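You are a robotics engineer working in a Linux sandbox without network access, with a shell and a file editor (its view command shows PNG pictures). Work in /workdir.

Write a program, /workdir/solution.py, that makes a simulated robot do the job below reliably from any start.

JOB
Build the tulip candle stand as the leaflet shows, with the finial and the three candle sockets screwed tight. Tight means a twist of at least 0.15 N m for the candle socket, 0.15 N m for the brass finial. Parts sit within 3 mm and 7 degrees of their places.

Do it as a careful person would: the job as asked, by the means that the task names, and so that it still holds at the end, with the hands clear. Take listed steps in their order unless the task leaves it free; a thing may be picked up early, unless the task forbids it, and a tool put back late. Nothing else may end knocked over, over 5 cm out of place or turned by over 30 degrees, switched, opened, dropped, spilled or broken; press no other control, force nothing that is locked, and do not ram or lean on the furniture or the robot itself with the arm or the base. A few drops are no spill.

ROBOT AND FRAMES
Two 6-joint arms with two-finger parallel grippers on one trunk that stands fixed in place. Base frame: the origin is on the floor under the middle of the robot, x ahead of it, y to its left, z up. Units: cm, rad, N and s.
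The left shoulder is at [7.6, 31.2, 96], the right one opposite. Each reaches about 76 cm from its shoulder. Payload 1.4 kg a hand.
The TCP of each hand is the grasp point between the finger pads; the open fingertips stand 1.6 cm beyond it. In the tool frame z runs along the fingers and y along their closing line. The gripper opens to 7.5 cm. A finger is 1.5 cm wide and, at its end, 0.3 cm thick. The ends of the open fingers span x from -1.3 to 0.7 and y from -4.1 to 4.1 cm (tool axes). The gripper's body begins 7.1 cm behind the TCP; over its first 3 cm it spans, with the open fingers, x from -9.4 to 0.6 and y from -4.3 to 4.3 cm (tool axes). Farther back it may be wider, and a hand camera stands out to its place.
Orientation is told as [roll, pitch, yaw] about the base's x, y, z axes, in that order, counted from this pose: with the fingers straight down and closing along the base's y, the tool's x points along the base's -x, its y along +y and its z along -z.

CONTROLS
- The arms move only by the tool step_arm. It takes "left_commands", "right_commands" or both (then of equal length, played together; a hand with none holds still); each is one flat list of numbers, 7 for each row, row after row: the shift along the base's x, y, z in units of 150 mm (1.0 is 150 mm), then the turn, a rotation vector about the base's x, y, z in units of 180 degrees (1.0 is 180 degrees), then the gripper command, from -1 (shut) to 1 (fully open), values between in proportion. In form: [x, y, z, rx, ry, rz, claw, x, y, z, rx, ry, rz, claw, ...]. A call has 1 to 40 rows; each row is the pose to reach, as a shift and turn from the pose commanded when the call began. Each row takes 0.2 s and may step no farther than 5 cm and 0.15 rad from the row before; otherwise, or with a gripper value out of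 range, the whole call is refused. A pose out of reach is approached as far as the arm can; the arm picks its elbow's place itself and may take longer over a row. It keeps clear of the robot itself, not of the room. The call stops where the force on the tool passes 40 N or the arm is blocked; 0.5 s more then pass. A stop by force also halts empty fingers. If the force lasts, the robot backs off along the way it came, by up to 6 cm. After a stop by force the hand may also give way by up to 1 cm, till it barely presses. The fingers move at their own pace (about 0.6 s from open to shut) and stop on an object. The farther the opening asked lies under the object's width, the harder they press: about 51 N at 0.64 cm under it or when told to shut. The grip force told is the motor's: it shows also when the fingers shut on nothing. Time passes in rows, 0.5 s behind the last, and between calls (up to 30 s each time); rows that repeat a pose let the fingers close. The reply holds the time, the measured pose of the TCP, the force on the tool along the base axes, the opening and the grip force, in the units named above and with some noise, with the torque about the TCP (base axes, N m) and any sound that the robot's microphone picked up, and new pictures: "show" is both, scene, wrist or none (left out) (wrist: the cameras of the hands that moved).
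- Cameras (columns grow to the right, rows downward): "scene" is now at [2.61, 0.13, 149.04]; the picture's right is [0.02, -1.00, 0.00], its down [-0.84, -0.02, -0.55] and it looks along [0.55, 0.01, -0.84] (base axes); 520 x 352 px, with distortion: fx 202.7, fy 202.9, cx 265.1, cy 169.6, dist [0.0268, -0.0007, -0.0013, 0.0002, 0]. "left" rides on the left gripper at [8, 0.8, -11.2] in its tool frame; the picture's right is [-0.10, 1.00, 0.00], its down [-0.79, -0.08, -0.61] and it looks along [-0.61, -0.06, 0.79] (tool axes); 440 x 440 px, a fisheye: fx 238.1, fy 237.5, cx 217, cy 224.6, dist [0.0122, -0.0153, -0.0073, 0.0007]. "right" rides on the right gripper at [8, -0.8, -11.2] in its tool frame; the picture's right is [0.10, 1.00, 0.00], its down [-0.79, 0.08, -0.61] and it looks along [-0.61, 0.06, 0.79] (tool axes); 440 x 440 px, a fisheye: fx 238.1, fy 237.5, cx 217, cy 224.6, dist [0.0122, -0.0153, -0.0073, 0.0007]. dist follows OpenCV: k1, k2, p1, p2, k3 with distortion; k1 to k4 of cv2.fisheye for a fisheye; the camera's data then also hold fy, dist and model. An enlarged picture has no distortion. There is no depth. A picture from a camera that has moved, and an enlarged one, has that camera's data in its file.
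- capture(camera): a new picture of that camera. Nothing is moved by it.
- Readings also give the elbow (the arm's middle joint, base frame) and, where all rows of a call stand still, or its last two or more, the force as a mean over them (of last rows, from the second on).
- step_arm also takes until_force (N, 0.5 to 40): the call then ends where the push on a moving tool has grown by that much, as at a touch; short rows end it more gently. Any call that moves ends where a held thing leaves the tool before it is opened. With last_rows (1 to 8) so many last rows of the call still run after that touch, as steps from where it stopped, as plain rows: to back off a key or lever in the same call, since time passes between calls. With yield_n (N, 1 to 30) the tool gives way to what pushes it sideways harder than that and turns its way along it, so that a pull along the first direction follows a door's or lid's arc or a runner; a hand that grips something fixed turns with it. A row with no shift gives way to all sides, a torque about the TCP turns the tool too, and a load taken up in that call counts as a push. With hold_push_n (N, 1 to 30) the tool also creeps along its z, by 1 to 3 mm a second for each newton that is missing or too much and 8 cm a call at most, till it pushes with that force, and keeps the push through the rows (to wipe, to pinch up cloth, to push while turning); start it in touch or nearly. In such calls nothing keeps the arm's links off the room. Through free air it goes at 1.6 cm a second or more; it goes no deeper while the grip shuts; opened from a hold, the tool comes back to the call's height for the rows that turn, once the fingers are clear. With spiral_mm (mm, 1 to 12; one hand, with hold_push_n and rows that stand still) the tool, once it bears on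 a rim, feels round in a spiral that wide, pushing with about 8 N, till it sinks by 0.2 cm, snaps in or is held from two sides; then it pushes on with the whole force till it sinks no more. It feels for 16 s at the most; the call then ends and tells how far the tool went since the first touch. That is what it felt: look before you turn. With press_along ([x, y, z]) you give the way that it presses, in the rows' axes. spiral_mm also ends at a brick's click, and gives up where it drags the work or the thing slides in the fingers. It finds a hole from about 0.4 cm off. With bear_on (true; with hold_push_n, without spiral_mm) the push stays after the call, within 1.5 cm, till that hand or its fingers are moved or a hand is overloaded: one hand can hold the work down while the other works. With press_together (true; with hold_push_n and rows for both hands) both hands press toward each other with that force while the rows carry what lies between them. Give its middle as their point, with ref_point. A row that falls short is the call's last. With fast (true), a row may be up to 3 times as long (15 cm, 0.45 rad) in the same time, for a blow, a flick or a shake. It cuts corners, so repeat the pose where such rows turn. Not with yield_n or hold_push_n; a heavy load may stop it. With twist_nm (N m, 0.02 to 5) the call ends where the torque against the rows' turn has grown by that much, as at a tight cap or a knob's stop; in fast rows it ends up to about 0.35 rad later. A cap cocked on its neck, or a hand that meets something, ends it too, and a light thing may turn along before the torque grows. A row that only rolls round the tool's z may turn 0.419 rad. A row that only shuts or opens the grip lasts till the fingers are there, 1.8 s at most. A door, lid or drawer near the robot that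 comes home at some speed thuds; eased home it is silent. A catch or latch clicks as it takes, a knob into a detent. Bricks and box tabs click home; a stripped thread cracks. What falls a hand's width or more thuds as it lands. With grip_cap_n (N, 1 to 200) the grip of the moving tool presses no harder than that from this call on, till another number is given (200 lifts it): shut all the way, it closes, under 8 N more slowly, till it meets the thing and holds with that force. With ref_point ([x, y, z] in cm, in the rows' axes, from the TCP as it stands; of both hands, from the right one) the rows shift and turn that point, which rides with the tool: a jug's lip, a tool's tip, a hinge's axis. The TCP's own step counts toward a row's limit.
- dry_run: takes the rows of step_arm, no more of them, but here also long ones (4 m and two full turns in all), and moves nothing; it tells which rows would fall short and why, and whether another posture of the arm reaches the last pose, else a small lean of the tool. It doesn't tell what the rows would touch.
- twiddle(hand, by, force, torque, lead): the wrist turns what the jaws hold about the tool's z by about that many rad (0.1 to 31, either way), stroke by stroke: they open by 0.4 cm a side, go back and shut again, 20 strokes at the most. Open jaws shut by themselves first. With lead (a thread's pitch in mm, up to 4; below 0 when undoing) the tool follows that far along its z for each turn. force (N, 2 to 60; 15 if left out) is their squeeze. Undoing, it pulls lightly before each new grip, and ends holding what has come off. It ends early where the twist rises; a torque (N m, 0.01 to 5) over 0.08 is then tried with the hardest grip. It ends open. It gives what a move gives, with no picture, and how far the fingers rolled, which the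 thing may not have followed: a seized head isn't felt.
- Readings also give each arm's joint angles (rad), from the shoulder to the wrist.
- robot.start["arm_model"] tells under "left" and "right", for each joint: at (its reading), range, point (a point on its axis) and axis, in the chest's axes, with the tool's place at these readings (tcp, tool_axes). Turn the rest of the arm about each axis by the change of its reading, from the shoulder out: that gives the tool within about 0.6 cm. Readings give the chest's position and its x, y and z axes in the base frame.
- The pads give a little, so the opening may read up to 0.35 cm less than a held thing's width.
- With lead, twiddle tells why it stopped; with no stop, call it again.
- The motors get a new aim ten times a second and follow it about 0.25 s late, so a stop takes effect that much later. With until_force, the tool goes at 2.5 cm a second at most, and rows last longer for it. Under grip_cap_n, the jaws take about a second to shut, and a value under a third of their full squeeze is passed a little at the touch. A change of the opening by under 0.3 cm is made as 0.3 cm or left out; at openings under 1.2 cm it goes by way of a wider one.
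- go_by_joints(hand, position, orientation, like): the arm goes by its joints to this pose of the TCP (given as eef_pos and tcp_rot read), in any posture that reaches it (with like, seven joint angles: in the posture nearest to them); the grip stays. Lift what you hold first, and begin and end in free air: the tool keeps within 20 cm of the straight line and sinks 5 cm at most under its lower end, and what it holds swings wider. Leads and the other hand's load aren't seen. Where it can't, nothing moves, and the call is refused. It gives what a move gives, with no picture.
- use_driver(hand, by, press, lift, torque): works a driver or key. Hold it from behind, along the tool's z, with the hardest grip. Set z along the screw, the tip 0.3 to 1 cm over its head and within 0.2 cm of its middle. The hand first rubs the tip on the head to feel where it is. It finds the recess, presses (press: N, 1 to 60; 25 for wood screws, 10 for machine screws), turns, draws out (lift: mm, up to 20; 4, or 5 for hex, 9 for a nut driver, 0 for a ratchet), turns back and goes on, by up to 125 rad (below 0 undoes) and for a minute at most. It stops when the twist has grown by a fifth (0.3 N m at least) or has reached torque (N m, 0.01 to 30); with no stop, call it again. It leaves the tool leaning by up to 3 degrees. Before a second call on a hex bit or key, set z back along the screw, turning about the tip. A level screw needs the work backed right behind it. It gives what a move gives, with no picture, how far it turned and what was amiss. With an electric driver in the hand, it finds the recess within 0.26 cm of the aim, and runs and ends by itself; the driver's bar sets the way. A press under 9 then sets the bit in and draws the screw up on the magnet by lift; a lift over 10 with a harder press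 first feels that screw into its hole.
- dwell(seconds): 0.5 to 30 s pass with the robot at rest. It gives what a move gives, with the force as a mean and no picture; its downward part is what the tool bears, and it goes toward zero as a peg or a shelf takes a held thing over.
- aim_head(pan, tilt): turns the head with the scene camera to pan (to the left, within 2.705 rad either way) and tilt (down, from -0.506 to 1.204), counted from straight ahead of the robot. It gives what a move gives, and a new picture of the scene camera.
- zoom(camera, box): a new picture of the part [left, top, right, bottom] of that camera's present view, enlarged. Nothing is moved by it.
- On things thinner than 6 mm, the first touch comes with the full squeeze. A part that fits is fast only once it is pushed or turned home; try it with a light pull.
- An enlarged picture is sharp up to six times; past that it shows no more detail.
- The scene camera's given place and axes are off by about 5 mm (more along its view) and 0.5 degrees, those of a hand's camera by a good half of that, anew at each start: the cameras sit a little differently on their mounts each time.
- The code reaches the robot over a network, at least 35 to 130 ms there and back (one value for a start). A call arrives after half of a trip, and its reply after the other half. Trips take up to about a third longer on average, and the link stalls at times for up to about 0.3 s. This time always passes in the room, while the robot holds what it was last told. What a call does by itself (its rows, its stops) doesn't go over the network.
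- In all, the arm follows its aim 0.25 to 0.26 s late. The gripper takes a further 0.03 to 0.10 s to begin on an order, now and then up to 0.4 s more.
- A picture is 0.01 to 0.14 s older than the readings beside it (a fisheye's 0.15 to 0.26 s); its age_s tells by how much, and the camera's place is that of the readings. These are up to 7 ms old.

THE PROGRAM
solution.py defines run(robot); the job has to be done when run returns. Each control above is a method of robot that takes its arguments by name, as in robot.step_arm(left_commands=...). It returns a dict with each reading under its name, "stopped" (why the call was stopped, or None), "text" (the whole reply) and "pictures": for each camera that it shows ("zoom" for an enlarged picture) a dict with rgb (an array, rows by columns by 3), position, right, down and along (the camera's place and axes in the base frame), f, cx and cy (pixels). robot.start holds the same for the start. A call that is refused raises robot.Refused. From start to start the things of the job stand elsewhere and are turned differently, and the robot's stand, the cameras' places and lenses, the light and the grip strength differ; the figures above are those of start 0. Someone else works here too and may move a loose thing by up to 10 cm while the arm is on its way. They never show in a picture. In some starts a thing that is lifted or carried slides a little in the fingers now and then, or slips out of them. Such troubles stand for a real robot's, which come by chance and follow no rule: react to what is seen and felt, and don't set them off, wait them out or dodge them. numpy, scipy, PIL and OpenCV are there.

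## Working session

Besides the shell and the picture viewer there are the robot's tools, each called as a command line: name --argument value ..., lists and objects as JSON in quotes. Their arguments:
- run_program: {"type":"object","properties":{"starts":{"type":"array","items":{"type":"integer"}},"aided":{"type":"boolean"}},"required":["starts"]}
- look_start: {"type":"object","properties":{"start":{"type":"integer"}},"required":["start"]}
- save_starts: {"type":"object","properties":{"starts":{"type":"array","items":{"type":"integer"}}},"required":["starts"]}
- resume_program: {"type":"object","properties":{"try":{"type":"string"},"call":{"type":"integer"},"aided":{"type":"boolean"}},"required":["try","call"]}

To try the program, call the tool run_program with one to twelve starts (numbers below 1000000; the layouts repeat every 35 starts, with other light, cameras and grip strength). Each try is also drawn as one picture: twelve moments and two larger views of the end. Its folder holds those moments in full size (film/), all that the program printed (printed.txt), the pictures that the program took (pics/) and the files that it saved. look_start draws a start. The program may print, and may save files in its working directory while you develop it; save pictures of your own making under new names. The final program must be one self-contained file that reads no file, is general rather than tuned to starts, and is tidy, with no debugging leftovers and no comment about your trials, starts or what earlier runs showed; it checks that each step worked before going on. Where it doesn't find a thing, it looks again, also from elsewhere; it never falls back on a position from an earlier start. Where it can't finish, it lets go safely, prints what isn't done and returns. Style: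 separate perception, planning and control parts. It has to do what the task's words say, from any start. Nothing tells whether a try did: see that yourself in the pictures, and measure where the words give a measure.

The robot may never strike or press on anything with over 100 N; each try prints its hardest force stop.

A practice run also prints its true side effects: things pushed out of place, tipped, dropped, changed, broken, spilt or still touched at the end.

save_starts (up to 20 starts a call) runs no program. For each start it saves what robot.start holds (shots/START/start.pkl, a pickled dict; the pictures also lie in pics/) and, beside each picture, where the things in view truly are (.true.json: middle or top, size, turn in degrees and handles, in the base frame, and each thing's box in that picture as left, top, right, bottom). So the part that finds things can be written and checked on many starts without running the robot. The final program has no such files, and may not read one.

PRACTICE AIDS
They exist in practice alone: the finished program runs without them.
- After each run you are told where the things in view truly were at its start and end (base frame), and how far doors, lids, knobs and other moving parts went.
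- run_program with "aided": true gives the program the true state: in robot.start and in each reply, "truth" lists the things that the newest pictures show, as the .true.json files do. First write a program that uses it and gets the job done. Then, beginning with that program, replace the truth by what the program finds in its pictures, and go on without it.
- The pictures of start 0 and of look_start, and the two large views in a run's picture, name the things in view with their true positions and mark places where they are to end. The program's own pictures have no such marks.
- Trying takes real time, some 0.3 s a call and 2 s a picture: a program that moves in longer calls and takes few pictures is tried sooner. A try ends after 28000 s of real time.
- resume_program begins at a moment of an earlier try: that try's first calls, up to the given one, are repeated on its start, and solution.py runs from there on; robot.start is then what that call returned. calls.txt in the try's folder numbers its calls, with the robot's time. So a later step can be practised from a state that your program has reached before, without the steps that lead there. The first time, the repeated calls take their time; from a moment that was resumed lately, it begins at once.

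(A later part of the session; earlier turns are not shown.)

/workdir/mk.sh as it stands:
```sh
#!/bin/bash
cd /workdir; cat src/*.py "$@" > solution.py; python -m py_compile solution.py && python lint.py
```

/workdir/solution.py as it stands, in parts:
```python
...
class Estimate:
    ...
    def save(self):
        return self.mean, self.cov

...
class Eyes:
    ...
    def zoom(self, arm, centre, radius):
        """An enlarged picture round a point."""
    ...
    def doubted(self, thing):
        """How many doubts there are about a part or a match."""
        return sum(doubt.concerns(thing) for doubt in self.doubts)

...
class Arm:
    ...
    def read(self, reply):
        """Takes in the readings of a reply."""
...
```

View /workdir/v33.png

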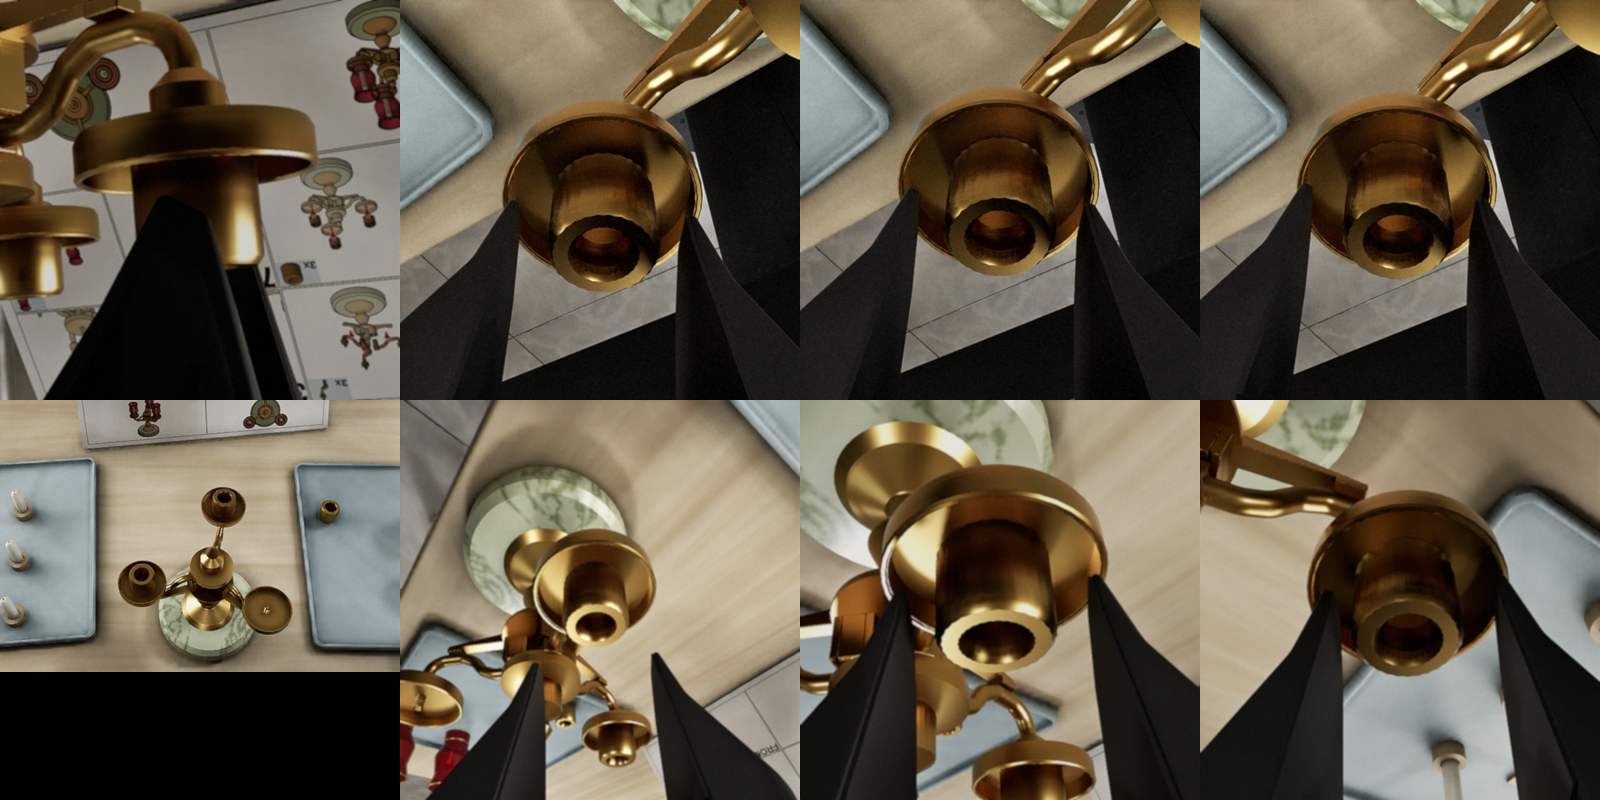

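run_program --starts '[216]'

```text
start 216: the program ran to its end; ended at 416 s after 188 calls; force stops 0; side effects: none; picture: runs/035_start216/film.png
truly, at the start (base frame, cm): candle stand foot middle [52.5, 16.7, 81.9], turned -70.0 degrees; wax pan middle [40.9, -15.9, 75.1], turned -89.0 degrees; short candle middle [41.5, 40.9, 77.7], turned -94.0 degrees; red tulip glass middle [41.0, -25.2, 79.1], turned -89.0 degrees; brass branch middle [59.3, 48.8, 77.0], turned -94.0 degrees; brass branch middle [50.7, 49.4, 77.0], turned -94.0 degrees; wax pan middle [49.5, -15.7, 75.1], turned -89.0 degrees; short candle middle [50.1, 40.3, 77.7], turned -94.0 degrees; red tulip glass middle [58.2, -24.9, 79.1], turned -89.0 degrees; red tulip glass middle [49.6, -25.0, 79.1], turned -89.0 degrees; wax pan middle [58.1, -15.6, 75.1], turned -89.0 degrees; short candle middle [58.7, 39.8, 77.7], turned -94.0 degrees; brass branch middle [42.1, 49.9, 77.0], turned -94.0 degrees; locking disc middle [52.7, 33.6, 75.1], turned -94.0 degrees; candle socket middle [40.8, -8.2, 75.9], turned -89.0 degrees; candle socket middle [49.4, -8.0, 75.9], turned -89.0 degrees
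truly, at the end (base frame, cm): candle stand foot middle [42.9, 7.0, 81.9], turned -96.0 degrees; wax pan middle [40.9, -15.9, 75.1], turned -89.0 degrees; short candle middle [41.5, 40.9, 77.7], turned -94.0 degrees; red tulip glass middle [41.0, -25.2, 79.1], turned -89.0 degrees; brass branch middle [39.7, 2.8, 86.9], turned -126.0 degrees; brass branch middle [48.0, 6.4, 86.9], turned -7.0 degrees; wax pan middle [49.5, -15.7, 75.1], turned -89.0 degrees; short candle middle [50.1, 40.3, 77.7], turned -94.0 degrees; red tulip glass middle [58.2, -24.9, 79.1], turned -89.0 degrees; red tulip glass middle [49.6, -25.0, 79.1], turned -89.0 degrees; wax pan middle [58.1, -15.6, 75.1], turned -89.0 degrees; short candle middle [58.7, 39.8, 77.7], turned -94.0 degrees; brass branch middle [40.7, 11.8, 86.9], turned 113.0 degrees; locking disc middle [52.7, 33.6, 75.1], turned -94.0 degrees; candle socket middle [40.8, -8.2, 75.9], turned -89.0 degrees; candle socket middle [49.4, -8.0, 75.9], turned -89.0 degrees
branch3 Trouble: no arm can take a branch to its place
disc1 Giving up: dev stop
Not done: 1 x locking disc, 1 x finial, 3 x wax pan, 3 x candle socket, 3 x candle, 3 x glass
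clock 415.7
```

```bash
cd /workdir && ./mk.sh && diff old/solution_033.py solution.py; grep -n "Trouble\|examined\|adopt" runs/035_start216/log.txt | cut -c1-170 | head; export OMP_NUM_THREADS=1 OPENBLAS_NUM_THREADS=1
(python3 a62.py 033_start216 026_start23 026_start27 029_start181 029_start187 029_start189 033_start217 > o1.txt 2>&1 & python3 a62.py 029_start64 033_start210 033_start213 033_start222 033_start32 033_start34 033_start33 > o2.txt 2>&1; wait); cat o1.txt o2.txt
```

```text
unused globals []
unused members ['np']
unknown attrs ['Refused', 'apply', 'as_euler', 'as_matrix', 'as_rotvec', 'default_rng', 'equations', 'from_euler', 'from_matrix', 'from_rotvec', 'laplace', 'start', 'uniform']
long lines 0
1043c1043,1046
<     """The places on the table where a kind, resting in one of some ways, fits the edges and tints in a mask of a picture."""
---
>     """The places on the table where a kind, resting in one of some ways, fits the edges and tints in a mask of a picture.
> 
>     A place counts the less the farther it lies beyond the trays, where the leaflet's drawings look like parts.
>     """
1062c1065,1066
<             found += [Match(picture.camera, kind, shape, rest, spots[members[i]] - mark, scores[i] + bonus)
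---
>             weight = 0.4 + 0.6 * ramp(layout.within(centre - mark), -13, -4)
>             found += [Match(picture.camera, kind, shape, rest, spots[members[i]] - mark, weight * (scores[i] + bonus))
2733a2738
>         One that cannot be had at all may be something else, so it is sought anew.
2745a2751,2752
>             for part in parts:
>                 self.eyes.doubt(part)
83:Trouble: no arm can take a branch to its place
86:    adopt branch [42.8 53.  74.5] lean 0 yaw -90 score 0.42
91:    examined branch OK [42.9 49.8 77. ] lean 0 yaw -94 None
033_start216 lost []   
026_start23 lost []   
026_start27 lost []   branch 0.58 vs 0.43@-4
029_start181 lost []   
029_start187 lost []   
029_start189 lost []   
033_start217 lost []   
029_start64 lost []   
033_start210 lost []   
033_start213 lost []   branch 0.50 vs 0.45@-4
033_start222 lost []   
033_start32 lost []   
033_start34 lost []   
033_start33 lost []   
```

```bash
cd /workdir && cp solution.py old/solution_036.py && rm -rf old/src_036 && cp -r src old/src_036 && grep -c "pickle\|open(\|STOP_AT" solution.py; python3 -c "import ast;ast.parse(open('solution.py').read())"
```

```text
0
```

run_program --starts '[251,247,249,250,254,256,258,260,262,268,272,274]'

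```text
start 251: the program ran to its end; ended at 2742 s after 1297 calls; force stops 0; side effects: none; picture: runs/036_start251/film.png
truly, at the start (base frame, cm): candle stand foot middle [52.5, 16.7, 81.9], turned -70.0 degrees; wax pan middle [40.9, -15.9, 75.1], turned -89.0 degrees; short candle middle [41.5, 40.9, 77.7], turned -94.0 degrees; red tulip glass middle [41.0, -25.2, 79.1], turned -89.0 degrees; brass branch middle [59.3, 48.8, 77.0], turned -94.0 degrees; brass branch middle [50.7, 49.4, 77.0], turned -94.0 degrees; wax pan middle [49.5, -15.7, 75.1], turned -89.0 degrees; short candle middle [50.1, 40.3, 77.7], turned -94.0 degrees; red tulip glass middle [58.2, -24.9, 79.1], turned -89.0 degrees; red tulip glass middle [49.6, -25.0, 79.1], turned -89.0 degrees; wax pan middle [58.1, -15.6, 75.1], turned -89.0 degrees; short candle middle [58.7, 39.8, 77.7], turned -94.0 degrees; brass branch middle [42.1, 49.9, 77.0], turned -94.0 degrees; locking disc middle [52.7, 33.6, 75.1], turned -94.0 degrees; candle socket middle [40.8, -8.2, 75.9], turned -89.0 degrees; candle socket middle [49.4, -8.0, 75.9], turned -89.0 degrees
truly, at the end (base frame, cm): candle stand foot middle [43.1, 6.8, 81.9], turned -96.0 degrees; wax pan middle [51.4, 6.1, 88.6], turned 55.0 degrees; short candle middle [51.3, 6.0, 92.7], turned -144.0 degrees; red tulip glass middle [51.4, 6.1, 92.8], turned -7.0 degrees; brass branch middle [40.8, 11.6, 86.9], turned 115.0 degrees; brass branch middle [40.0, 2.6, 86.9], turned -126.0 degrees; wax pan middle [39.6, 14.4, 88.6], turned 14.0 degrees; short candle middle [38.2, 0.0, 92.7], turned -144.0 degrees; red tulip glass middle [38.3, 0.0, 92.8], turned -51.0 degrees; red tulip glass middle [39.6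, 14.4, 92.8], turned -50.0 degrees; wax pan middle [38.2, 0.1, 88.6], turned -47.0 degrees; short candle middle [39.5, 14.4, 92.7], turned -135.0 degrees; brass branch middle [48.2, 6.3, 86.9], turned -6.0 degrees; locking disc middle [43.0, 6.8, 88.1], turned 138.0 degrees; brass finial middle [43.0, 6.8, 90.8], turned -167.0 degrees; brass branch tray middle [53.3, 42.6, 75.2], turned -94.0 degrees
The candle stand is built.

start 247: the program ran to its end; ended at 950 s after 407 calls; force stops 0; side effects: none; picture: runs/036_start247/film.png
truly, at the start (base frame, cm): candle stand foot middle [55.0, -0.5, 81.9], turned -97.0 degrees; wax pan middle [40.6, -26.4, 75.1], turned -90.0 degrees; short candle middle [41.7, 22.5, 77.7], turned -89.0 degrees; red tulip glass middle [40.6, -35.7, 79.1], turned -90.0 degrees; brass branch middle [58.7, 31.8, 77.0], turned -89.0 degrees; brass branch middle [50.1, 31.7, 77.0], turned -89.0 degrees; wax pan middle [49.2, -26.4, 75.1], turned -90.0 degrees; short candle middle [50.2, 22.6, 77.7], turned -89.0 degrees; red tulip glass middle [57.8, -35.6, 79.1], turned -90.0 degrees; red tulip glass middle [49.2, -35.7, 79.1], turned -90.0 degrees; wax pan middle [57.8, -26.3, 75.1], turned -90.0 degrees; short candle middle [58.8, 22.8, 77.7], turned -89.0 degrees; brass branch middle [41.5, 31.6, 77.0], turned -89.0 degrees; locking disc middle [53.3, 16.2, 75.1], turned -89.0 degrees; candle socket middle [40.5, -18.7, 75.9], turned -90.0 degrees; candle socket middle [49.1, -18.7, 75.9], turned -90.0 degrees
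truly, at the end (base frame, cm): candle stand foot middle [44.5, -4.9, 81.9], turned -118.0 degrees; wax pan middle [40.6, -26.4, 75.1], turned -90.0 degrees; short candle middle [53.8, 29.6, 77.7], turned 43.0 degrees; red tulip glass middle [40.6, -35.7, 79.1], turned -90.0 degrees; brass branch middle [39.9, -7.6, 86.9], turned -148.0 degrees; brass branch middle [48.7, 28.3, 75.4], turned -86.0 degrees; wax pan middle [49.2, -26.4, 75.1], turned -90.0 degrees; short candle middle [63.8, 29.0, 75.3], turned -101.0 degrees; red tulip glass middle [57.8, -35.6, 79.1], turned -90.0 degrees; red tulip glass middle [49.2, -35.7, 79.1], turned -90.0 degrees; wax pan middle [57.8, -26.3, 75.1], turned -90.0 degrees; short candle middle [58.9, 22.8, 77.7], turned -89.0 degrees; brass branch middle [49.0, -7.4, 86.9], turned -28.0 degrees; locking disc middle [53.3, 16.2, 75.1], turned -89.0 degrees; candle socket middle [40.5, -18.7, 75.9], turned -90.0 degrees; candle socket middle [49.1, -18.7, 75.9], turned -90.0 degrees
Trouble: the branch has slipped
Trouble: no arm can take a branch to its place
Trouble: no arm can take a branch to its place
Trouble: no arm can take a branch to its place
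Trouble: no arm can take a branch to its place
Trouble: no arm can take a branch to its place
Trouble: no arm can take a branch to its place
Trouble: no arm can take a branch to its place
Trouble: no arm can take a branch to its place
Giving up: no attempt worked
Not done: 1 x branch, 1 x locking disc, 1 x finial, 3 x wax pan, 3 x candle socket, 3 x candle, 3 x glass

start 249: the program ran to its end; ended at 2605 s after 1263 calls; force stops 0; side effects: none; picture: runs/036_start249/film.png
truly, at the start (base frame, cm): candle stand foot middle [53.3, 2.0, 81.9], turned -114.0 degrees; wax pan middle [36.4, -25.2, 75.1], turned -93.0 degrees; short candle middle [37.1, 31.3, 77.7], turned -90.0 degrees; red tulip glass middle [36.0, -34.4, 79.1], turned -93.0 degrees; brass branch middle [54.4, 40.3, 77.0], turned -90.0 degrees; brass branch middle [45.8, 40.3, 77.0], turned -90.0 degrees; wax pan middle [45.0, -25.6, 75.1], turned -93.0 degrees; short candle middle [45.7, 31.3, 77.7], turned -90.0 degrees; red tulip glass middle [53.2, -35.3, 79.1], turned -93.0 degrees; red tulip glass middle [44.6, -34.9, 79.1], turned -93.0 degrees; wax pan middle [53.6, -26.0, 75.1], turned -93.0 degrees; short candle middle [54.3, 31.2, 77.7], turned -90.0 degrees; brass branch middle [37.2, 40.4, 77.0], turned -90.0 degrees; locking disc middle [48.7, 24.7, 75.1], turned -90.0 degrees; candle socket middle [36.8, -17.5, 75.9], turned -93.0 degrees; candle socket middle [45.4, -17.9, 75.9], turned -93.0 degrees
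truly, at the end (base frame, cm): candle stand foot middle [39.5, -3.6, 81.9], turned -114.0 degrees; wax pan middle [38.6, 4.8, 88.6], turned -16.0 degrees; short candle middle [47.1, -6.9, 92.7], turned -89.0 degrees; red tulip glass middle [38.6, 4.8, 92.8], turned -62.0 degrees; brass branch middle [38.8, 1.7, 86.9], turned 97.0 degrees; brass branch middle [35.2, -6.6, 86.9], turned -144.0 degrees; wax pan middle [47.0, -6.9, 88.6], turned 9.0 degrees; short candle middle [32.6, -8.4, 92.7], turned -151.0 degrees; red tulip glass middle [32.7, -8.3, 92.8], turned -41.0 degrees; red tulip glass middle [47.1, -6.9, 92.8], turned -52.0 degrees; wax pan middle [32.7, -8.4, 88.6], turned 7.0 degrees; short candle middle [38.5, 4.8, 92.7], turned -131.0 degrees; brass branch middle [44.2, -5.7, 86.9], turned -25.0 degrees; locking disc middle [39.5, -3.5, 88.1], turned -59.0 degrees; brass finial middle [39.4, -3.5, 90.8], turned -106.0 degrees; brass branch tray middle [48.8, 33.7, 75.2], turned -90.0 degrees
The candle stand is built.

start 250: the program ran to its end; ended at 2550 s after 1231 calls; force stops 1, the hardest at 40 N; side effects: none; picture: runs/036_start250/film.png
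truly, at the start (base frame, cm): candle stand foot middle [48.7, 2.6, 81.9], turned -69.0 degrees; wax pan middle [36.7, -24.8, 75.1], turned -93.0 degrees; short candle middle [38.3, 28.2, 77.7], turned -81.0 degrees; red tulip glass middle [36.3, -34.0, 79.1], turned -93.0 degrees; brass branch middle [53.9, 39.8, 77.0], turned -81.0 degrees; brass branch middle [45.4, 38.5, 77.0], turned -81.0 degrees; wax pan middle [45.3, -25.2, 75.1], turned -93.0 degrees; short candle middle [46.8, 29.5, 77.7], turned -81.0 degrees; red tulip glass middle [53.5, -34.9, 79.1], turned -93.0 degrees; red tulip glass middle [44.9, -34.5, 79.1], turned -93.0 degrees; wax pan middle [53.9, -25.6, 75.1], turned -93.0 degrees; short candle middle [55.3, 30.8, 77.7], turned -81.0 degrees; brass branch middle [36.9, 37.2, 77.0], turned -81.0 degrees; locking disc middle [50.8, 23.5, 75.1], turned -81.0 degrees; candle socket middle [37.1, -17.1, 75.9], turned -93.0 degrees; candle socket middle [45.7, -17.5, 75.9], turned -93.0 degrees
truly, at the end (base frame, cm): candle stand foot middle [38.2, -1.6, 81.9], turned -111.0 degrees; wax pan middle [36.6, 6.8, 88.6], turned -38.0 degrees; short candle middle [45.9, -4.5, 92.7], turned -141.0 degrees; red tulip glass middle [36.6, 6.7, 92.8], turned -63.0 degrees; brass branch middle [37.1, 3.6, 86.9], turned 101.0 degrees; brass branch middle [34.0, -4.8, 86.9], turned -141.0 degrees; wax pan middle [46.0, -4.4, 88.6], turned -21.0 degrees; short candle middle [31.6, -6.8, 92.7], turned -162.0 degrees; red tulip glass middle [31.6, -6.7, 92.8], turned -64.0 degrees; red tulip glass middle [46.0, -4.4, 92.8], turned -52.0 degrees; wax pan middle [31.6, -6.8, 88.6], turned 10.0 degrees; short candle middle [36.6, 6.7, 92.7], turned -119.0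 degrees; brass branch middle [43.0, -3.3, 86.9], turned -21.0 degrees; locking disc middle [38.1, -1.5, 88.1], turned -61.0 degrees; brass finial middle [38.1, -1.5, 90.8], turned -111.0 degrees; brass branch tray middle [49.4, 32.5, 75.2], turned -81.0 degrees
Trouble: stopped in row 17 (right hand): the force on the tool passed its limit at 40 N (the readings are from after the stop); the commanded pose is now the measured one
Trouble: the right arm fell short
The candle stand is built.

start 254: the program ran to its end; ended at 2476 s after 1174 calls; force stops 0; side effects: none; picture: runs/036_start254/film.png
truly, at the start (base frame, cm): candle stand foot middle [49.0, 7.1, 81.9], turned -70.0 degrees; wax pan middle [37.1, -28.1, 75.1], turned -87.0 degrees; short candle middle [37.7, 29.4, 77.7], turned -91.0 degrees; red tulip glass middle [37.6, -37.3, 79.1], turned -87.0 degrees; brass branch middle [55.1, 38.1, 77.0], turned -91.0 degrees; brass branch middle [46.5, 38.2, 77.0], turned -91.0 degrees; wax pan middle [45.7, -27.6, 75.1], turned -87.0 degrees; short candle middle [46.3, 29.2, 77.7], turned -91.0 degrees; red tulip glass middle [54.8, -36.4, 79.1], turned -87.0 degrees; red tulip glass middle [46.2, -36.9, 79.1], turned -87.0 degrees; wax pan middle [54.3, -27.1, 75.1], turned -87.0 degrees; short candle middle [54.9, 29.0, 77.7], turned -91.0 degrees; brass branch middle [37.9, 38.4, 77.0], turned -91.0 degrees; locking disc middle [49.1, 22.6, 75.1], turned -91.0 degrees; candle socket middle [36.7, -20.4, 75.9], turned -87.0 degrees; candle socket middle [45.3, -19.9, 75.9], turned -87.0 degrees
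truly, at the end (base frame, cm): candle stand foot middle [39.3, -2.4, 81.9], turned -104.0 degrees; wax pan middle [47.4, -4.4, 88.6], turned -28.0 degrees; short candle middle [47.4, -4.4, 92.7], turned -169.0 degrees; red tulip glass middle [47.3, -4.5, 92.8], turned -67.0 degrees; brass branch middle [37.8, 2.7, 86.9], turned 106.0 degrees; brass branch middle [35.6, -6.1, 86.9], turned -135.0 degrees; wax pan middle [36.9, 5.7, 88.6], turned -4.0 degrees; short candle middle [33.4, -8.3, 92.7], turned -141.0 degrees; red tulip glass middle [33.4, -8.3, 92.8], turned -37.0 degrees; red tulip glass middle [36.9, 5.6, 92.8], turned -27.0 degrees; wax pan middle [33.3, -8.3, 88.6], turned 3.0 degrees; short candle middle [36.9, 5.6, 92.7], turned -133.0 degrees; brass branch middle [44.3, -3.6, 86.9], turned -14.0 degrees; locking disc middle [39.3, -2.3, 88.1], turned -113.0 degrees; brass finial middle [39.2, -2.4, 90.8], turned -131.0 degrees; brass branch tray middle [49.3, 31.7, 75.2], turned -91.0 degrees
Trouble: the wax pan is not where it was
The candle stand is built.

start 256: the program ran to its end; ended at 2495 s after 1146 calls; force stops 0; side effects: none; picture: runs/036_start256/film.png
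truly, at the start (base frame, cm): candle stand foot middle [46.8, -2.4, 81.9], turned -121.0 degrees; wax pan middle [32.5, -33.0, 75.1], turned -86.0 degrees; short candle middle [32.4, 23.8, 77.7], turned -94.0 degrees; red tulip glass middle [33.1, -42.3, 79.1], turned -86.0 degrees; brass branch middle [50.2, 31.6, 77.0], turned -94.0 degrees; brass branch middle [41.6, 32.2, 77.0], turned -94.0 degrees; wax pan middle [41.1, -32.4, 75.1], turned -86.0 degrees; short candle middle [41.0, 23.2, 77.7], turned -94.0 degrees; red tulip glass middle [50.3, -41.2, 79.1], turned -86.0 degrees; red tulip glass middle [41.7, -41.7, 79.1], turned -86.0 degrees; wax pan middle [49.6, -31.9, 75.1], turned -86.0 degrees; short candle middle [49.5, 22.6, 77.7], turned -94.0 degrees; brass branch middle [33.1, 32.9, 77.0], turned -94.0 degrees; locking disc middle [43.5, 16.5, 75.1], turned -94.0 degrees; candle socket middle [32.0, -25.3, 75.9], turned -86.0 degrees; candle socket middle [40.6, -24.8, 75.9], turned -86.0 degrees
truly, at the end (base frame, cm): candle stand foot middle [35.9, -2.4, 81.9], turned -109.0 degrees; wax pan middle [34.1, 5.8, 88.6], turned -42.0 degrees; short candle middle [43.8, -5.0, 92.7], turned -55.0 degrees; red tulip glass middle [43.8, -5.0, 92.8], turned -66.0 degrees; brass branch middle [34.7, 2.7, 86.9], turned 102.0 degrees; brass branch middle [31.8, -5.8, 86.9], turned -139.0 degrees; wax pan middle [43.8, -5.0, 88.6], turned -1.0 degrees; short candle middle [29.5, -8.0, 92.7], turned -144.0 degrees; red tulip glass middle [29.5, -7.8, 92.8], turned -37.0 degrees; red tulip glass middle [34.1, 5.9, 92.8], turned -17.0 degrees; wax pan middle [29.4, -7.9, 88.6], turned 8.0 degrees; short candle middle [34.0, 5.7, 92.7], turned -125.0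 degrees; brass branch middle [40.7, -4.0, 86.9], turned -18.0 degrees; locking disc middle [35.7, -2.4, 88.1], turned -124.0 degrees; candle socket middle [43.7, -5.0, 89.6], turned -52.0 degrees; candle socket middle [29.5, -7.9, 89.6], turned -37.0 degrees
The candle stand is built.

start 258: the program ran to its end; ended at 2604 s after 1250 calls; force stops 0; side effects: none; picture: runs/036_start258/film.png
truly, at the start (base frame, cm): candle stand foot middle [53.3, 14.5, 81.9], turned -74.0 degrees; wax pan middle [41.1, -15.4, 75.1], turned -88.0 degrees; short candle middle [42.3, 40.3, 77.7], turned -87.0 degrees; red tulip glass middle [41.4, -24.7, 79.1], turned -88.0 degrees; brass branch middle [58.9, 50.4, 77.0], turned -87.0 degrees; brass branch middle [50.4, 49.8, 77.0], turned -87.0 degrees; wax pan middle [49.7, -15.1, 75.1], turned -88.0 degrees; short candle middle [50.9, 40.8, 77.7], turned -87.0 degrees; red tulip glass middle [58.6, -24.1, 79.1], turned -88.0 degrees; red tulip glass middle [50.0, -24.4, 79.1], turned -88.0 degrees; wax pan middle [58.3, -14.8, 75.1], turned -88.0 degrees; short candle middle [59.5, 41.3, 77.7], turned -87.0 degrees; brass branch middle [41.8, 49.3, 77.0], turned -87.0 degrees; locking disc middle [54.3, 34.5, 75.1], turned -87.0 degrees; candle socket middle [40.9, -7.7, 75.9], turned -88.0 degrees; candle socket middle [49.5, -7.4, 75.9], turned -88.0 degrees
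truly, at the end (base frame, cm): candle stand foot middle [42.9, 8.1, 81.9], turned -103.0 degrees; wax pan middle [51.0, 6.3, 88.6], turned -33.0 degrees; short candle middle [51.0, 6.3, 92.7], turned -134.0 degrees; red tulip glass middle [50.9, 6.3, 92.8], turned -17.0 degrees; brass branch middle [41.2, 13.2, 86.9], turned 107.0 degrees; brass branch middle [39.2, 4.3, 86.9], turned -132.0 degrees; wax pan middle [40.2, 16.2, 88.6], turned 3.0 degrees; short candle middle [37.2, 1.9, 92.7], turned -138.0 degrees; red tulip glass middle [37.1, 2.1, 92.8], turned -48.0 degrees; red tulip glass middle [40.2, 16.2, 92.8], turned -49.0 degrees; wax pan middle [37.2, 2.0, 88.6], turned 11.0 degrees; short candle middle [40.3, 16.1, 92.7], turned -117.0 degrees; brass branch middle [47.9, 7.0, 86.9], turned -13.0 degrees; locking disc middle [42.8, 8.1, 88.1], turned -106.0 degrees; brass finial middle [42.8, 8.1, 90.8], turned -118.0 degrees; brass branch tray middle [53.7, 43.5, 75.2], turned -87.0 degrees
The candle stand is built.

start 260: the program ran to its end; ended at 2494 s after 1198 calls; force stops 0; side effects: none; picture: runs/036_start260/film.png
truly, at the start (base frame, cm): candle stand foot middle [53.3, 3.2, 81.9], turned -61.0 degrees; wax pan middle [37.3, -21.1, 75.1], turned -89.0 degrees; short candle middle [37.4, 31.9, 77.7], turned -87.0 degrees; red tulip glass middle [37.5, -30.4, 79.1], turned -89.0 degrees; brass branch middle [54.2, 41.8, 77.0], turned -87.0 degrees; brass branch middle [45.6, 41.3, 77.0], turned -87.0 degrees; wax pan middle [45.9, -21.0, 75.1], turned -89.0 degrees; short candle middle [46.0, 32.3, 77.7], turned -87.0 degrees; red tulip glass middle [54.7, -30.2, 79.1], turned -89.0 degrees; red tulip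 glass middle [46.1, -30.3, 79.1], turned -89.0 degrees; wax pan middle [54.5, -20.9, 75.1], turned -89.0 degrees; short candle middle [54.6, 32.7, 77.7], turned -87.0 degrees; brass branch middle [37.0, 40.9, 77.0], turned -87.0 degrees; locking disc middle [49.4, 26.0, 75.1], turned -87.0 degrees; candle socket middle [37.3, -13.4, 75.9], turned -89.0 degrees; candle socket middle [45.9, -13.3, 75.9], turned -89.0 degrees
truly, at the end (base frame, cm): candle stand foot middle [41.5, 0.1, 81.9], turned -111.0 degrees; wax pan middle [40.0, 8.5, 88.6], turned -38.0 degrees; short candle middle [49.2, -2.7, 92.7], turned -85.0 degrees; red tulip glass middle [40.0, 8.4, 92.8], turned -67.0 degrees; brass branch middle [40.5, 5.3, 86.9], turned 99.0 degrees; brass branch middle [37.3, -3.2, 86.9], turned -141.0 degrees; wax pan middle [49.3, -2.7, 88.6], turned 14.0 degrees; short candle middle [34.9, -5.2, 92.7], turned -138.0 degrees; red tulip glass middle [35.0, -5.2, 92.8], turned -51.0 degrees; red tulip glass middle [49.3, -2.7, 92.8], turned -60.0 degrees; wax pan middle [34.9, -5.2, 88.6], turned -43.0 degrees; short candle middle [40.0, 8.4, 92.7], turned -116.0 degrees; brass branch middle [46.3, -1.6, 86.9], turned -20.0 degrees; locking disc middle [41.4, 0.2, 88.1], turned -114.0 degrees; brass finial middle [41.4, 0.2, 90.8], turned -140.0 degrees; brass branch tray middle [48.9, 35.0, 75.2], turned -87.0 degrees
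The candle stand is built.

start 262: the program ran to its end; ended at 2578 s after 1202 calls; force stops 1, the hardest at 40 N; side effects: none; picture: runs/036_start262/film.png
truly, at the start (base frame, cm): candle stand foot middle [42.5, -1.5, 81.9], turned -78.0 degrees; wax pan middle [33.1, -30.1, 75.1], turned -89.0 degrees; short candle middle [31.4, 26.4, 77.7], turned -91.0 degrees; red tulip glass middle [33.3, -39.4, 79.1], turned -89.0 degrees; brass branch middle [48.8, 35.1, 77.0], turned -91.0 degrees; brass branch middle [40.2, 35.3, 77.0], turned -91.0 degrees; wax pan middle [41.7, -30.0, 75.1], turned -89.0 degrees; short candle middle [40.0, 26.2, 77.7], turned -91.0 degrees; red tulip glass middle [50.5, -39.2, 79.1], turned -89.0 degrees; red tulip glass middle [41.9, -39.3, 79.1], turned -89.0 degrees; wax pan middle [50.3, -29.9, 75.1], turned -89.0 degrees; short candle middle [48.6, 26.0, 77.7], turned -91.0 degrees; brass branch middle [31.6, 35.5, 77.0], turned -91.0 degrees; locking disc middle [42.9, 19.7, 75.1], turned -91.0 degrees; candle socket middle [33.0, -22.4, 75.9], turned -89.0 degrees; candle socket middle [41.6, -22.3, 75.9], turned -89.0 degrees
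truly, at the end (base frame, cm): candle stand foot middle [35.0, -3.5, 81.9], turned -113.0 degrees; wax pan middle [33.9, 4.9, 88.6], turned -4.0 degrees; short candle middle [42.7, -6.7, 92.7], turned 159.0 degrees; red tulip glass middle [34.1, 4.9, 92.8], turned -69.0 degrees; brass branch middle [34.3, 1.7, 86.9], turned 96.0 degrees; brass branch middle [30.8, -6.6, 86.9], turned -143.0 degrees; wax pan middle [42.7, -6.6, 88.6], turned 14.0 degrees; short candle middle [28.3, -8.5, 92.7], turned -141.0 degrees; red tulip glass middle [28.3, -8.5, 92.8], turned -40.0 degrees; red tulip glass middle [42.7, -6.6, 92.8], turned -50.0 degrees; wax pan middle [28.3, -8.5, 88.6], turned 25.0 degrees; short candle middle [33.9, 4.9, 92.7], turned -131.0 degrees; brass branch middle [39.7, -5.5, 86.9], turned -23.0 degrees; locking disc middle [34.8, -3.4, 88.1], turned -121.0 degrees; candle socket middle [28.3, -8.5, 89.6], turned -31.0 degrees; brass finial middle [34.9, -3.5, 90.8], turned 172.0 degrees
Trouble: stopped in row 3 (right hand): the force on the tool passed its limit at 40 N (the readings are from after the stop); the commanded pose is now the measured one
The candle stand is built.

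start 268: the program ran to its end; ended at 2545 s after 1194 calls; force stops 0; side effects: none; picture: runs/036_start268/film.png
truly, at the start (base frame, cm): candle stand foot middle [42.4, 1.1, 81.9], turned -80.0 degrees; wax pan middle [32.7, -29.5, 75.1], turned -88.0 degrees; short candle middle [33.5, 25.1, 77.7], turned -79.0 degrees; red tulip glass middle [33.0, -38.8, 79.1], turned -88.0 degrees; brass branch middle [48.8, 37.1, 77.0], turned -79.0 degrees; brass branch middle [40.3, 35.5, 77.0], turned -79.0 degrees; wax pan middle [41.3, -29.2, 75.1], turned -88.0 degrees; short candle middle [42.0, 26.6, 77.7], turned -79.0 degrees; red tulip glass middle [50.2, -38.2, 79.1], turned -88.0 degrees; red tulip glass middle [41.6, -38.5, 79.1], turned -88.0 degrees; wax pan middle [49.9, -28.9, 75.1], turned -88.0 degrees; short candle middle [50.4, 28.2, 77.7], turned -79.0 degrees; brass branch middle [31.9, 33.9, 77.0], turned -79.0 degrees; locking disc middle [46.1, 20.8, 75.1], turned -79.0 degrees; candle socket middle [32.5, -21.8, 75.9], turned -88.0 degrees; candle socket middle [41.1, -21.5, 75.9], turned -88.0 degrees
truly, at the end (base frame, cm): candle stand foot middle [35.9, -1.3, 81.9], turned -108.0 degrees; wax pan middle [29.5, -7.0, 88.6], turned -46.0 degrees; short candle middle [43.7, -3.9, 92.7], turned -48.0 degrees; red tulip glass middle [34.0, 6.8, 92.8], turned -104.0 degrees; brass branch middle [34.7, 3.8, 86.9], turned 102.0 degrees; brass branch middle [31.9, -4.8, 86.9], turned -138.0 degrees; wax pan middle [34.0, 6.9, 88.6], turned 35.0 degrees; short candle middle [29.6, -6.9, 92.7], turned -128.0 degrees; red tulip glass middle [29.6, -6.8, 92.8], turned -38.0 degrees; red tulip glass middle [43.8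, -3.9, 92.8], turned -38.0 degrees; wax pan middle [43.8, -3.9, 88.6], turned 13.0 degrees; short candle middle [34.1, 6.8, 92.7], turned -119.0 degrees; brass branch middle [40.8, -2.9, 86.9], turned -18.0 degrees; locking disc middle [35.7, -1.3, 88.1], turned -110.0 degrees; candle socket middle [29.6, -6.9, 89.6], turned -34.0 degrees; brass finial middle [35.8, -1.3, 90.8], turned -130.0 degrees
Trouble: the glass is not where it was
The candle stand is built.

start 272: the program ran to its end; ended at 2570 s after 1253 calls; force stops 0; side effects: none; picture: runs/036_start272/film.png
truly, at the start (base frame, cm): candle stand foot middle [53.1, 1.7, 81.9], turned -119.0 degrees; wax pan middle [38.1, -28.1, 75.1], turned -90.0 degrees; short candle middle [37.4, 27.0, 77.7], turned -93.0 degrees; red tulip glass middle [38.0, -37.4, 79.1], turned -90.0 degrees; brass branch middle [55.1, 35.1, 77.0], turned -93.0 degrees; brass branch middle [46.5, 35.6, 77.0], turned -93.0 degrees; wax pan middle [46.7, -28.2, 75.1], turned -90.0 degrees; short candle middle [46.0, 26.6, 77.7], turned -93.0 degrees; red tulip glass middle [55.2, -37.6, 79.1], turned -90.0 degrees; red tulip glass middle [46.6, -37.5, 79.1], turned -90.0 degrees; wax pan middle [55.3, -28.3, 75.1], turned -90.0 degrees; short candle middle [54.6, 26.1, 77.7], turned -93.0 degrees; brass branch middle [37.9, 36.0, 77.0], turned -93.0 degrees; locking disc middle [48.7, 19.9, 75.1], turned -93.0 degrees; candle socket middle [38.1, -20.4, 75.9], turned -90.0 degrees; candle socket middle [46.7, -20.5, 75.9], turned -90.0 degrees
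truly, at the end (base frame, cm): candle stand foot middle [40.7, -1.5, 81.9], turned -112.0 degrees; wax pan middle [39.4, 6.9, 88.6], turned -41.0 degrees; short candle middle [48.4, -4.6, 92.7], turned -94.0 degrees; red tulip glass middle [48.4, -4.5, 92.8], turned -30.0 degrees; brass branch middle [39.9, 3.7, 86.9], turned 98.0 degrees; brass branch middle [36.5, -4.7, 86.9], turned -142.0 degrees; wax pan middle [48.4, -4.6, 88.6], turned 4.0 degrees; short candle middle [34.0, -6.7, 92.7], turned -144.0 degrees; red tulip glass middle [34.0, -6.6, 92.8], turned -40.0 degrees; red tulip glass middle [39.5, 6.9, 92.8], turned -29.0 degrees; wax pan middle [33.9, -6.7, 88.6], turned 8.0 degrees; short candle middle [39.4, 6.8, 92.7], turned -123.0 degrees; brass branch middle [45.4, -3.4, 86.9], turned -22.0 degrees; locking disc middle [40.5, -1.4, 88.1], turned -112.0 degrees; brass finial middle [40.6, -1.4, 90.8], turned -143.0 degrees; brass branch tray middle [49.2, 28.9, 75.2], turned -93.0 degrees
The candle stand is built.

start 274: the program ran to its end; ended at 2685 s after 1237 calls; force stops 0; side effects: none; picture: runs/036_start274/film.png
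truly, at the start (base frame, cm): candle stand foot middle [53.7, 13.4, 81.9], turned -73.0 degrees; wax pan middle [41.8, -15.6, 75.1], turned -93.0 degrees; short candle middle [43.3, 38.6, 77.7], turned -85.0 degrees; red tulip glass middle [41.3, -24.9, 79.1], turned -93.0 degrees; brass branch middle [59.7, 49.0, 77.0], turned -85.0 degrees; brass branch middle [51.2, 48.3, 77.0], turned -85.0 degrees; wax pan middle [50.4, -16.0, 75.1], turned -93.0 degrees; short candle middle [51.9, 39.3, 77.7], turned -85.0 degrees; red tulip glass middle [58.4, -25.8, 79.1], turned -93.0 degrees; red tulip glass middle [49.8, -25.3, 79.1], turned -93.0 degrees; wax pan middle [58.9, -16.5, 75.1], turned -93.0 degrees; short candle middle [60.5, 40.0, 77.7], turned -85.0 degrees; brass branch middle [42.6, 47.6, 77.0], turned -85.0 degrees; locking disc middle [55.4, 33.0, 75.1], turned -85.0 degrees; candle socket middle [42.2, -7.9, 75.9], turned -93.0 degrees; candle socket middle [50.8, -8.4, 75.9], turned -93.0 degrees
truly, at the end (base frame, cm): candle stand foot middle [43.7, 6.1, 81.9], turned -94.0 degrees; wax pan middle [51.9, 5.6, 88.6], turned -54.0 degrees; short candle middle [52.0, 5.6, 92.7], turned -127.0 degrees; red tulip glass middle [52.0, 5.7, 92.8], turned -14.0 degrees; brass branch middle [41.4, 10.9, 86.9], turned 114.0 degrees; brass branch middle [40.7, 1.8, 86.9], turned -124.0 degrees; wax pan middle [40.1, 13.7, 88.6], turned 36.0 degrees; short candle middle [39.0, -0.8, 92.7], turned -136.0 degrees; red tulip glass middle [38.9, -0.8, 92.8], turned -51.0 degrees; red tulip glass middle [40.2, 13.8, 92.8], turned -55.0 degrees; wax pan middle [38.9, -0.7, 88.6], turned -47.0 degrees; short candle middle [40.1, 13.7, 92.7], turned -126.0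 degrees; brass branch middle [48.8, 5.8, 86.9], turned -4.0 degrees; locking disc middle [43.7, 6.1, 88.1], turned -110.0 degrees; brass finial middle [43.6, 6.1, 90.8], turned -118.0 degrees; brass branch tray middle [54.7, 42.0, 75.2], turned -85.0 degrees
The candle stand is built.
```

```bash
cd /workdir && cmp solution.py old/solution_036.py && cmp solution.py runs/036_start274/solution.py && echo "solution.py is the tested file" && python3 - <<'EOF'
import numpy as np
# true end positions from the run report: foot (x,y,yaw), branch yaws, pans, candles, glasses, disc, finial
D={
251:((43.1,6.8,-96),(115,-126,-6),[(51.4,6.1),(39.6,14.4),(38.2,.1)],[(51.3,6.0),(38.2,0),(39.5,14.4)],[(51.4,6.1),(38.3,0),(39.6,14.4)],[(43.0,6.8),(43.0,6.8)]),
249:((39.5,-3.6,-114),(97,-144,-25),[(38.6,4.8),(47.0,-6.9),(32.7,-8.4)],[(47.1,-6.9),(32.6,-8.4),(38.5,4.8)],[(38.6,4.8),(32.7,-8.3),(47.1,-6.9)],[(39.5,-3.5),(39.4,-3.5)]),
250:((38.2,-1.6,-111),(101,-141,-21),[(36.6,6.8),(46.0,-4.4),(31.6,-6.8)],[(45.9,-4.5),(31.6,-6.8),(36.6,6.7)],[(36.6,6.7),(31.6,-6.7),(46.0,-4.4)],[(38.1,-1.5),(38.1,-1.5)]),
254:((39.3,-2.4,-104),(106,-135,-14),[(47.4,-4.4),(36.9,5.7),(33.3,-8.3)],[(47.4,-4.4),(33.4,-8.3),(36.9,5.6)],[(47.3,-4.5),(33.4,-8.3),(36.9,5.6)],[(39.3,-2.3),(39.2,-2.4)]),
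256:((35.9,-2.4,-109),(102,-139,-18),[(34.1,5.8),(43.8,-5.0),(29.4,-7.9)],[(43.8,-5.0),(29.5,-8.0),(34.0,5.7)],[(43.8,-5.0),(29.5,-7.8),(34.1,5.9)],[(35.7,-2.4)]),
258:((42.9,8.1,-103),(107,-132,-13),[(51.0,6.3),(40.2,16.2),(37.2,2.0)],[(51.0,6.3),(37.2,1.9),(40.3,16.1)],[(50.9,6.3),(37.1,2.1),(40.2,16.2)],[(42.8,8.1),(42.8,8.1)]),
260:((41.5,.1,-111),(99,-141,-20),[(40.0,8.5),(49.3,-2.7),(34.9,-5.2)],[(49.2,-2.7),(34.9,-5.2),(40.0,8.4)],[(40.0,8.4),(35.0,-5.2),(49.3,-2.7)],[(41.4,.2),(41.4,.2)]),
262:((35.0,-3.5,-113),(96,-143,-23),[(33.9,4.9),(42.7,-6.6),(28.3,-8.5)],[(42.7,-6.7),(28.3,-8.5),(33.9,4.9)],[(34.1,4.9),(28.3,-8.5),(42.7,-6.6)],[(34.8,-3.4),(34.9,-3.5)]),
268:((35.9,-1.3,-108),(102,-138,-18),[(29.5,-7.0),(34.0,6.9),(43.8,-3.9)],[(43.7,-3.9),(29.6,-6.9),(34.1,6.8)],[(34.0,6.8),(29.6,-6.8),(43.8,-3.9)],[(35.7,-1.3),(35.8,-1.3)]),
272:((40.7,-1.5,-112),(98,-142,-22),[(39.4,6.9),(48.4,-4.6),(33.9,-6.7)],[(48.4,-4.6),(34.0,-6.7),(39.4,6.8)],[(48.4,-4.5),(34.0,-6.6),(39.5,6.9)],[(40.5,-1.4),(40.6,-1.4)]),
274:((43.7,6.1,-94),(114,-124,-4),[(51.9,5.6),(40.1,13.7),(38.9,-.7)],[(52.0,5.6),(39.0,-.8),(40.1,13.7)],[(52.0,5.7),(38.9,-.8),(40.2,13.8)],[(43.7,6.1),(43.6,6.1)])}
for k,((x,y,yaw),br,pans,can,gl,mid) in D.items():
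    a=np.radians(yaw+90+120*np.arange(3)); cups=np.c_[x+8.4*np.cos(a),y+8.4*np.sin(a)]
    off=lambda P:max(np.linalg.norm(cups-p,axis=1).min() for p in P)*10
    print(k,'branch deg',max(abs((b-yaw-30)%120-60) for b in br),'mm: pan %.1f candle %.1f glass %.1f disc/finial %.1f'%(off(pans),off(can),off(gl),10*max(np.hypot(p[0]-x,p[1]-y) for p in mid)))
from PIL import Image
import glob
o=Image.new('RGB',(4*400,3*400))
for n,k in enumerate([251,247,249,250,254,256,258,260,262,268,272,274]):
    f=sorted(glob.glob('runs/036_start%d/pics/*zoom.png'%k),key=lambda f:int(f.split('/')[-1].split('_')[0]))[-1 if k!=247 else -2]
    i=Image.open(f).convert('RGB'); w,h=i.size
    if k!=247: i=i.crop(((w-h)//2,0,(w+h)//2,h))
    o.paste(i.resize((400,400*i.size[1]//i.size[0])),((n%4)*400,(n//4)*400))
o.save('v036.png')
EOF
```

```text
solution.py is the tested file
251 branch deg 1 mm: pan 1.9 candle 2.0 glass 1.9 disc/finial 1.0
249 branch deg 1 mm: pan 2.1 candle 1.7 glass 2.4 disc/finial 1.4
250 branch deg 2 mm: pan 3.0 candle 2.9 glass 2.9 disc/finial 1.4
254 branch deg 1 mm: pan 2.2 candle 1.6 glass 1.7 disc/finial 1.0
256 branch deg 1 mm: pan 2.0 candle 3.3 glass 2.0 disc/finial 2.0
258 branch deg 1 mm: pan 2.5 candle 1.5 glass 2.5 disc/finial 1.0
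260 branch deg 1 mm: pan 2.1 candle 2.5 glass 2.1 disc/finial 1.4
262 branch deg 1 mm: pan 1.8 candle 1.0 glass 1.8 disc/finial 2.2
268 branch deg 0 mm: pan 1.8 candle 1.9 glass 1.9 disc/finial 2.0
272 branch deg 0 mm: pan 1.8 candle 1.3 glass 1.7 disc/finial 2.2
274 branch deg 2 mm: pan 2.0 candle 1.2 glass 2.4 disc/finial 1.0
```

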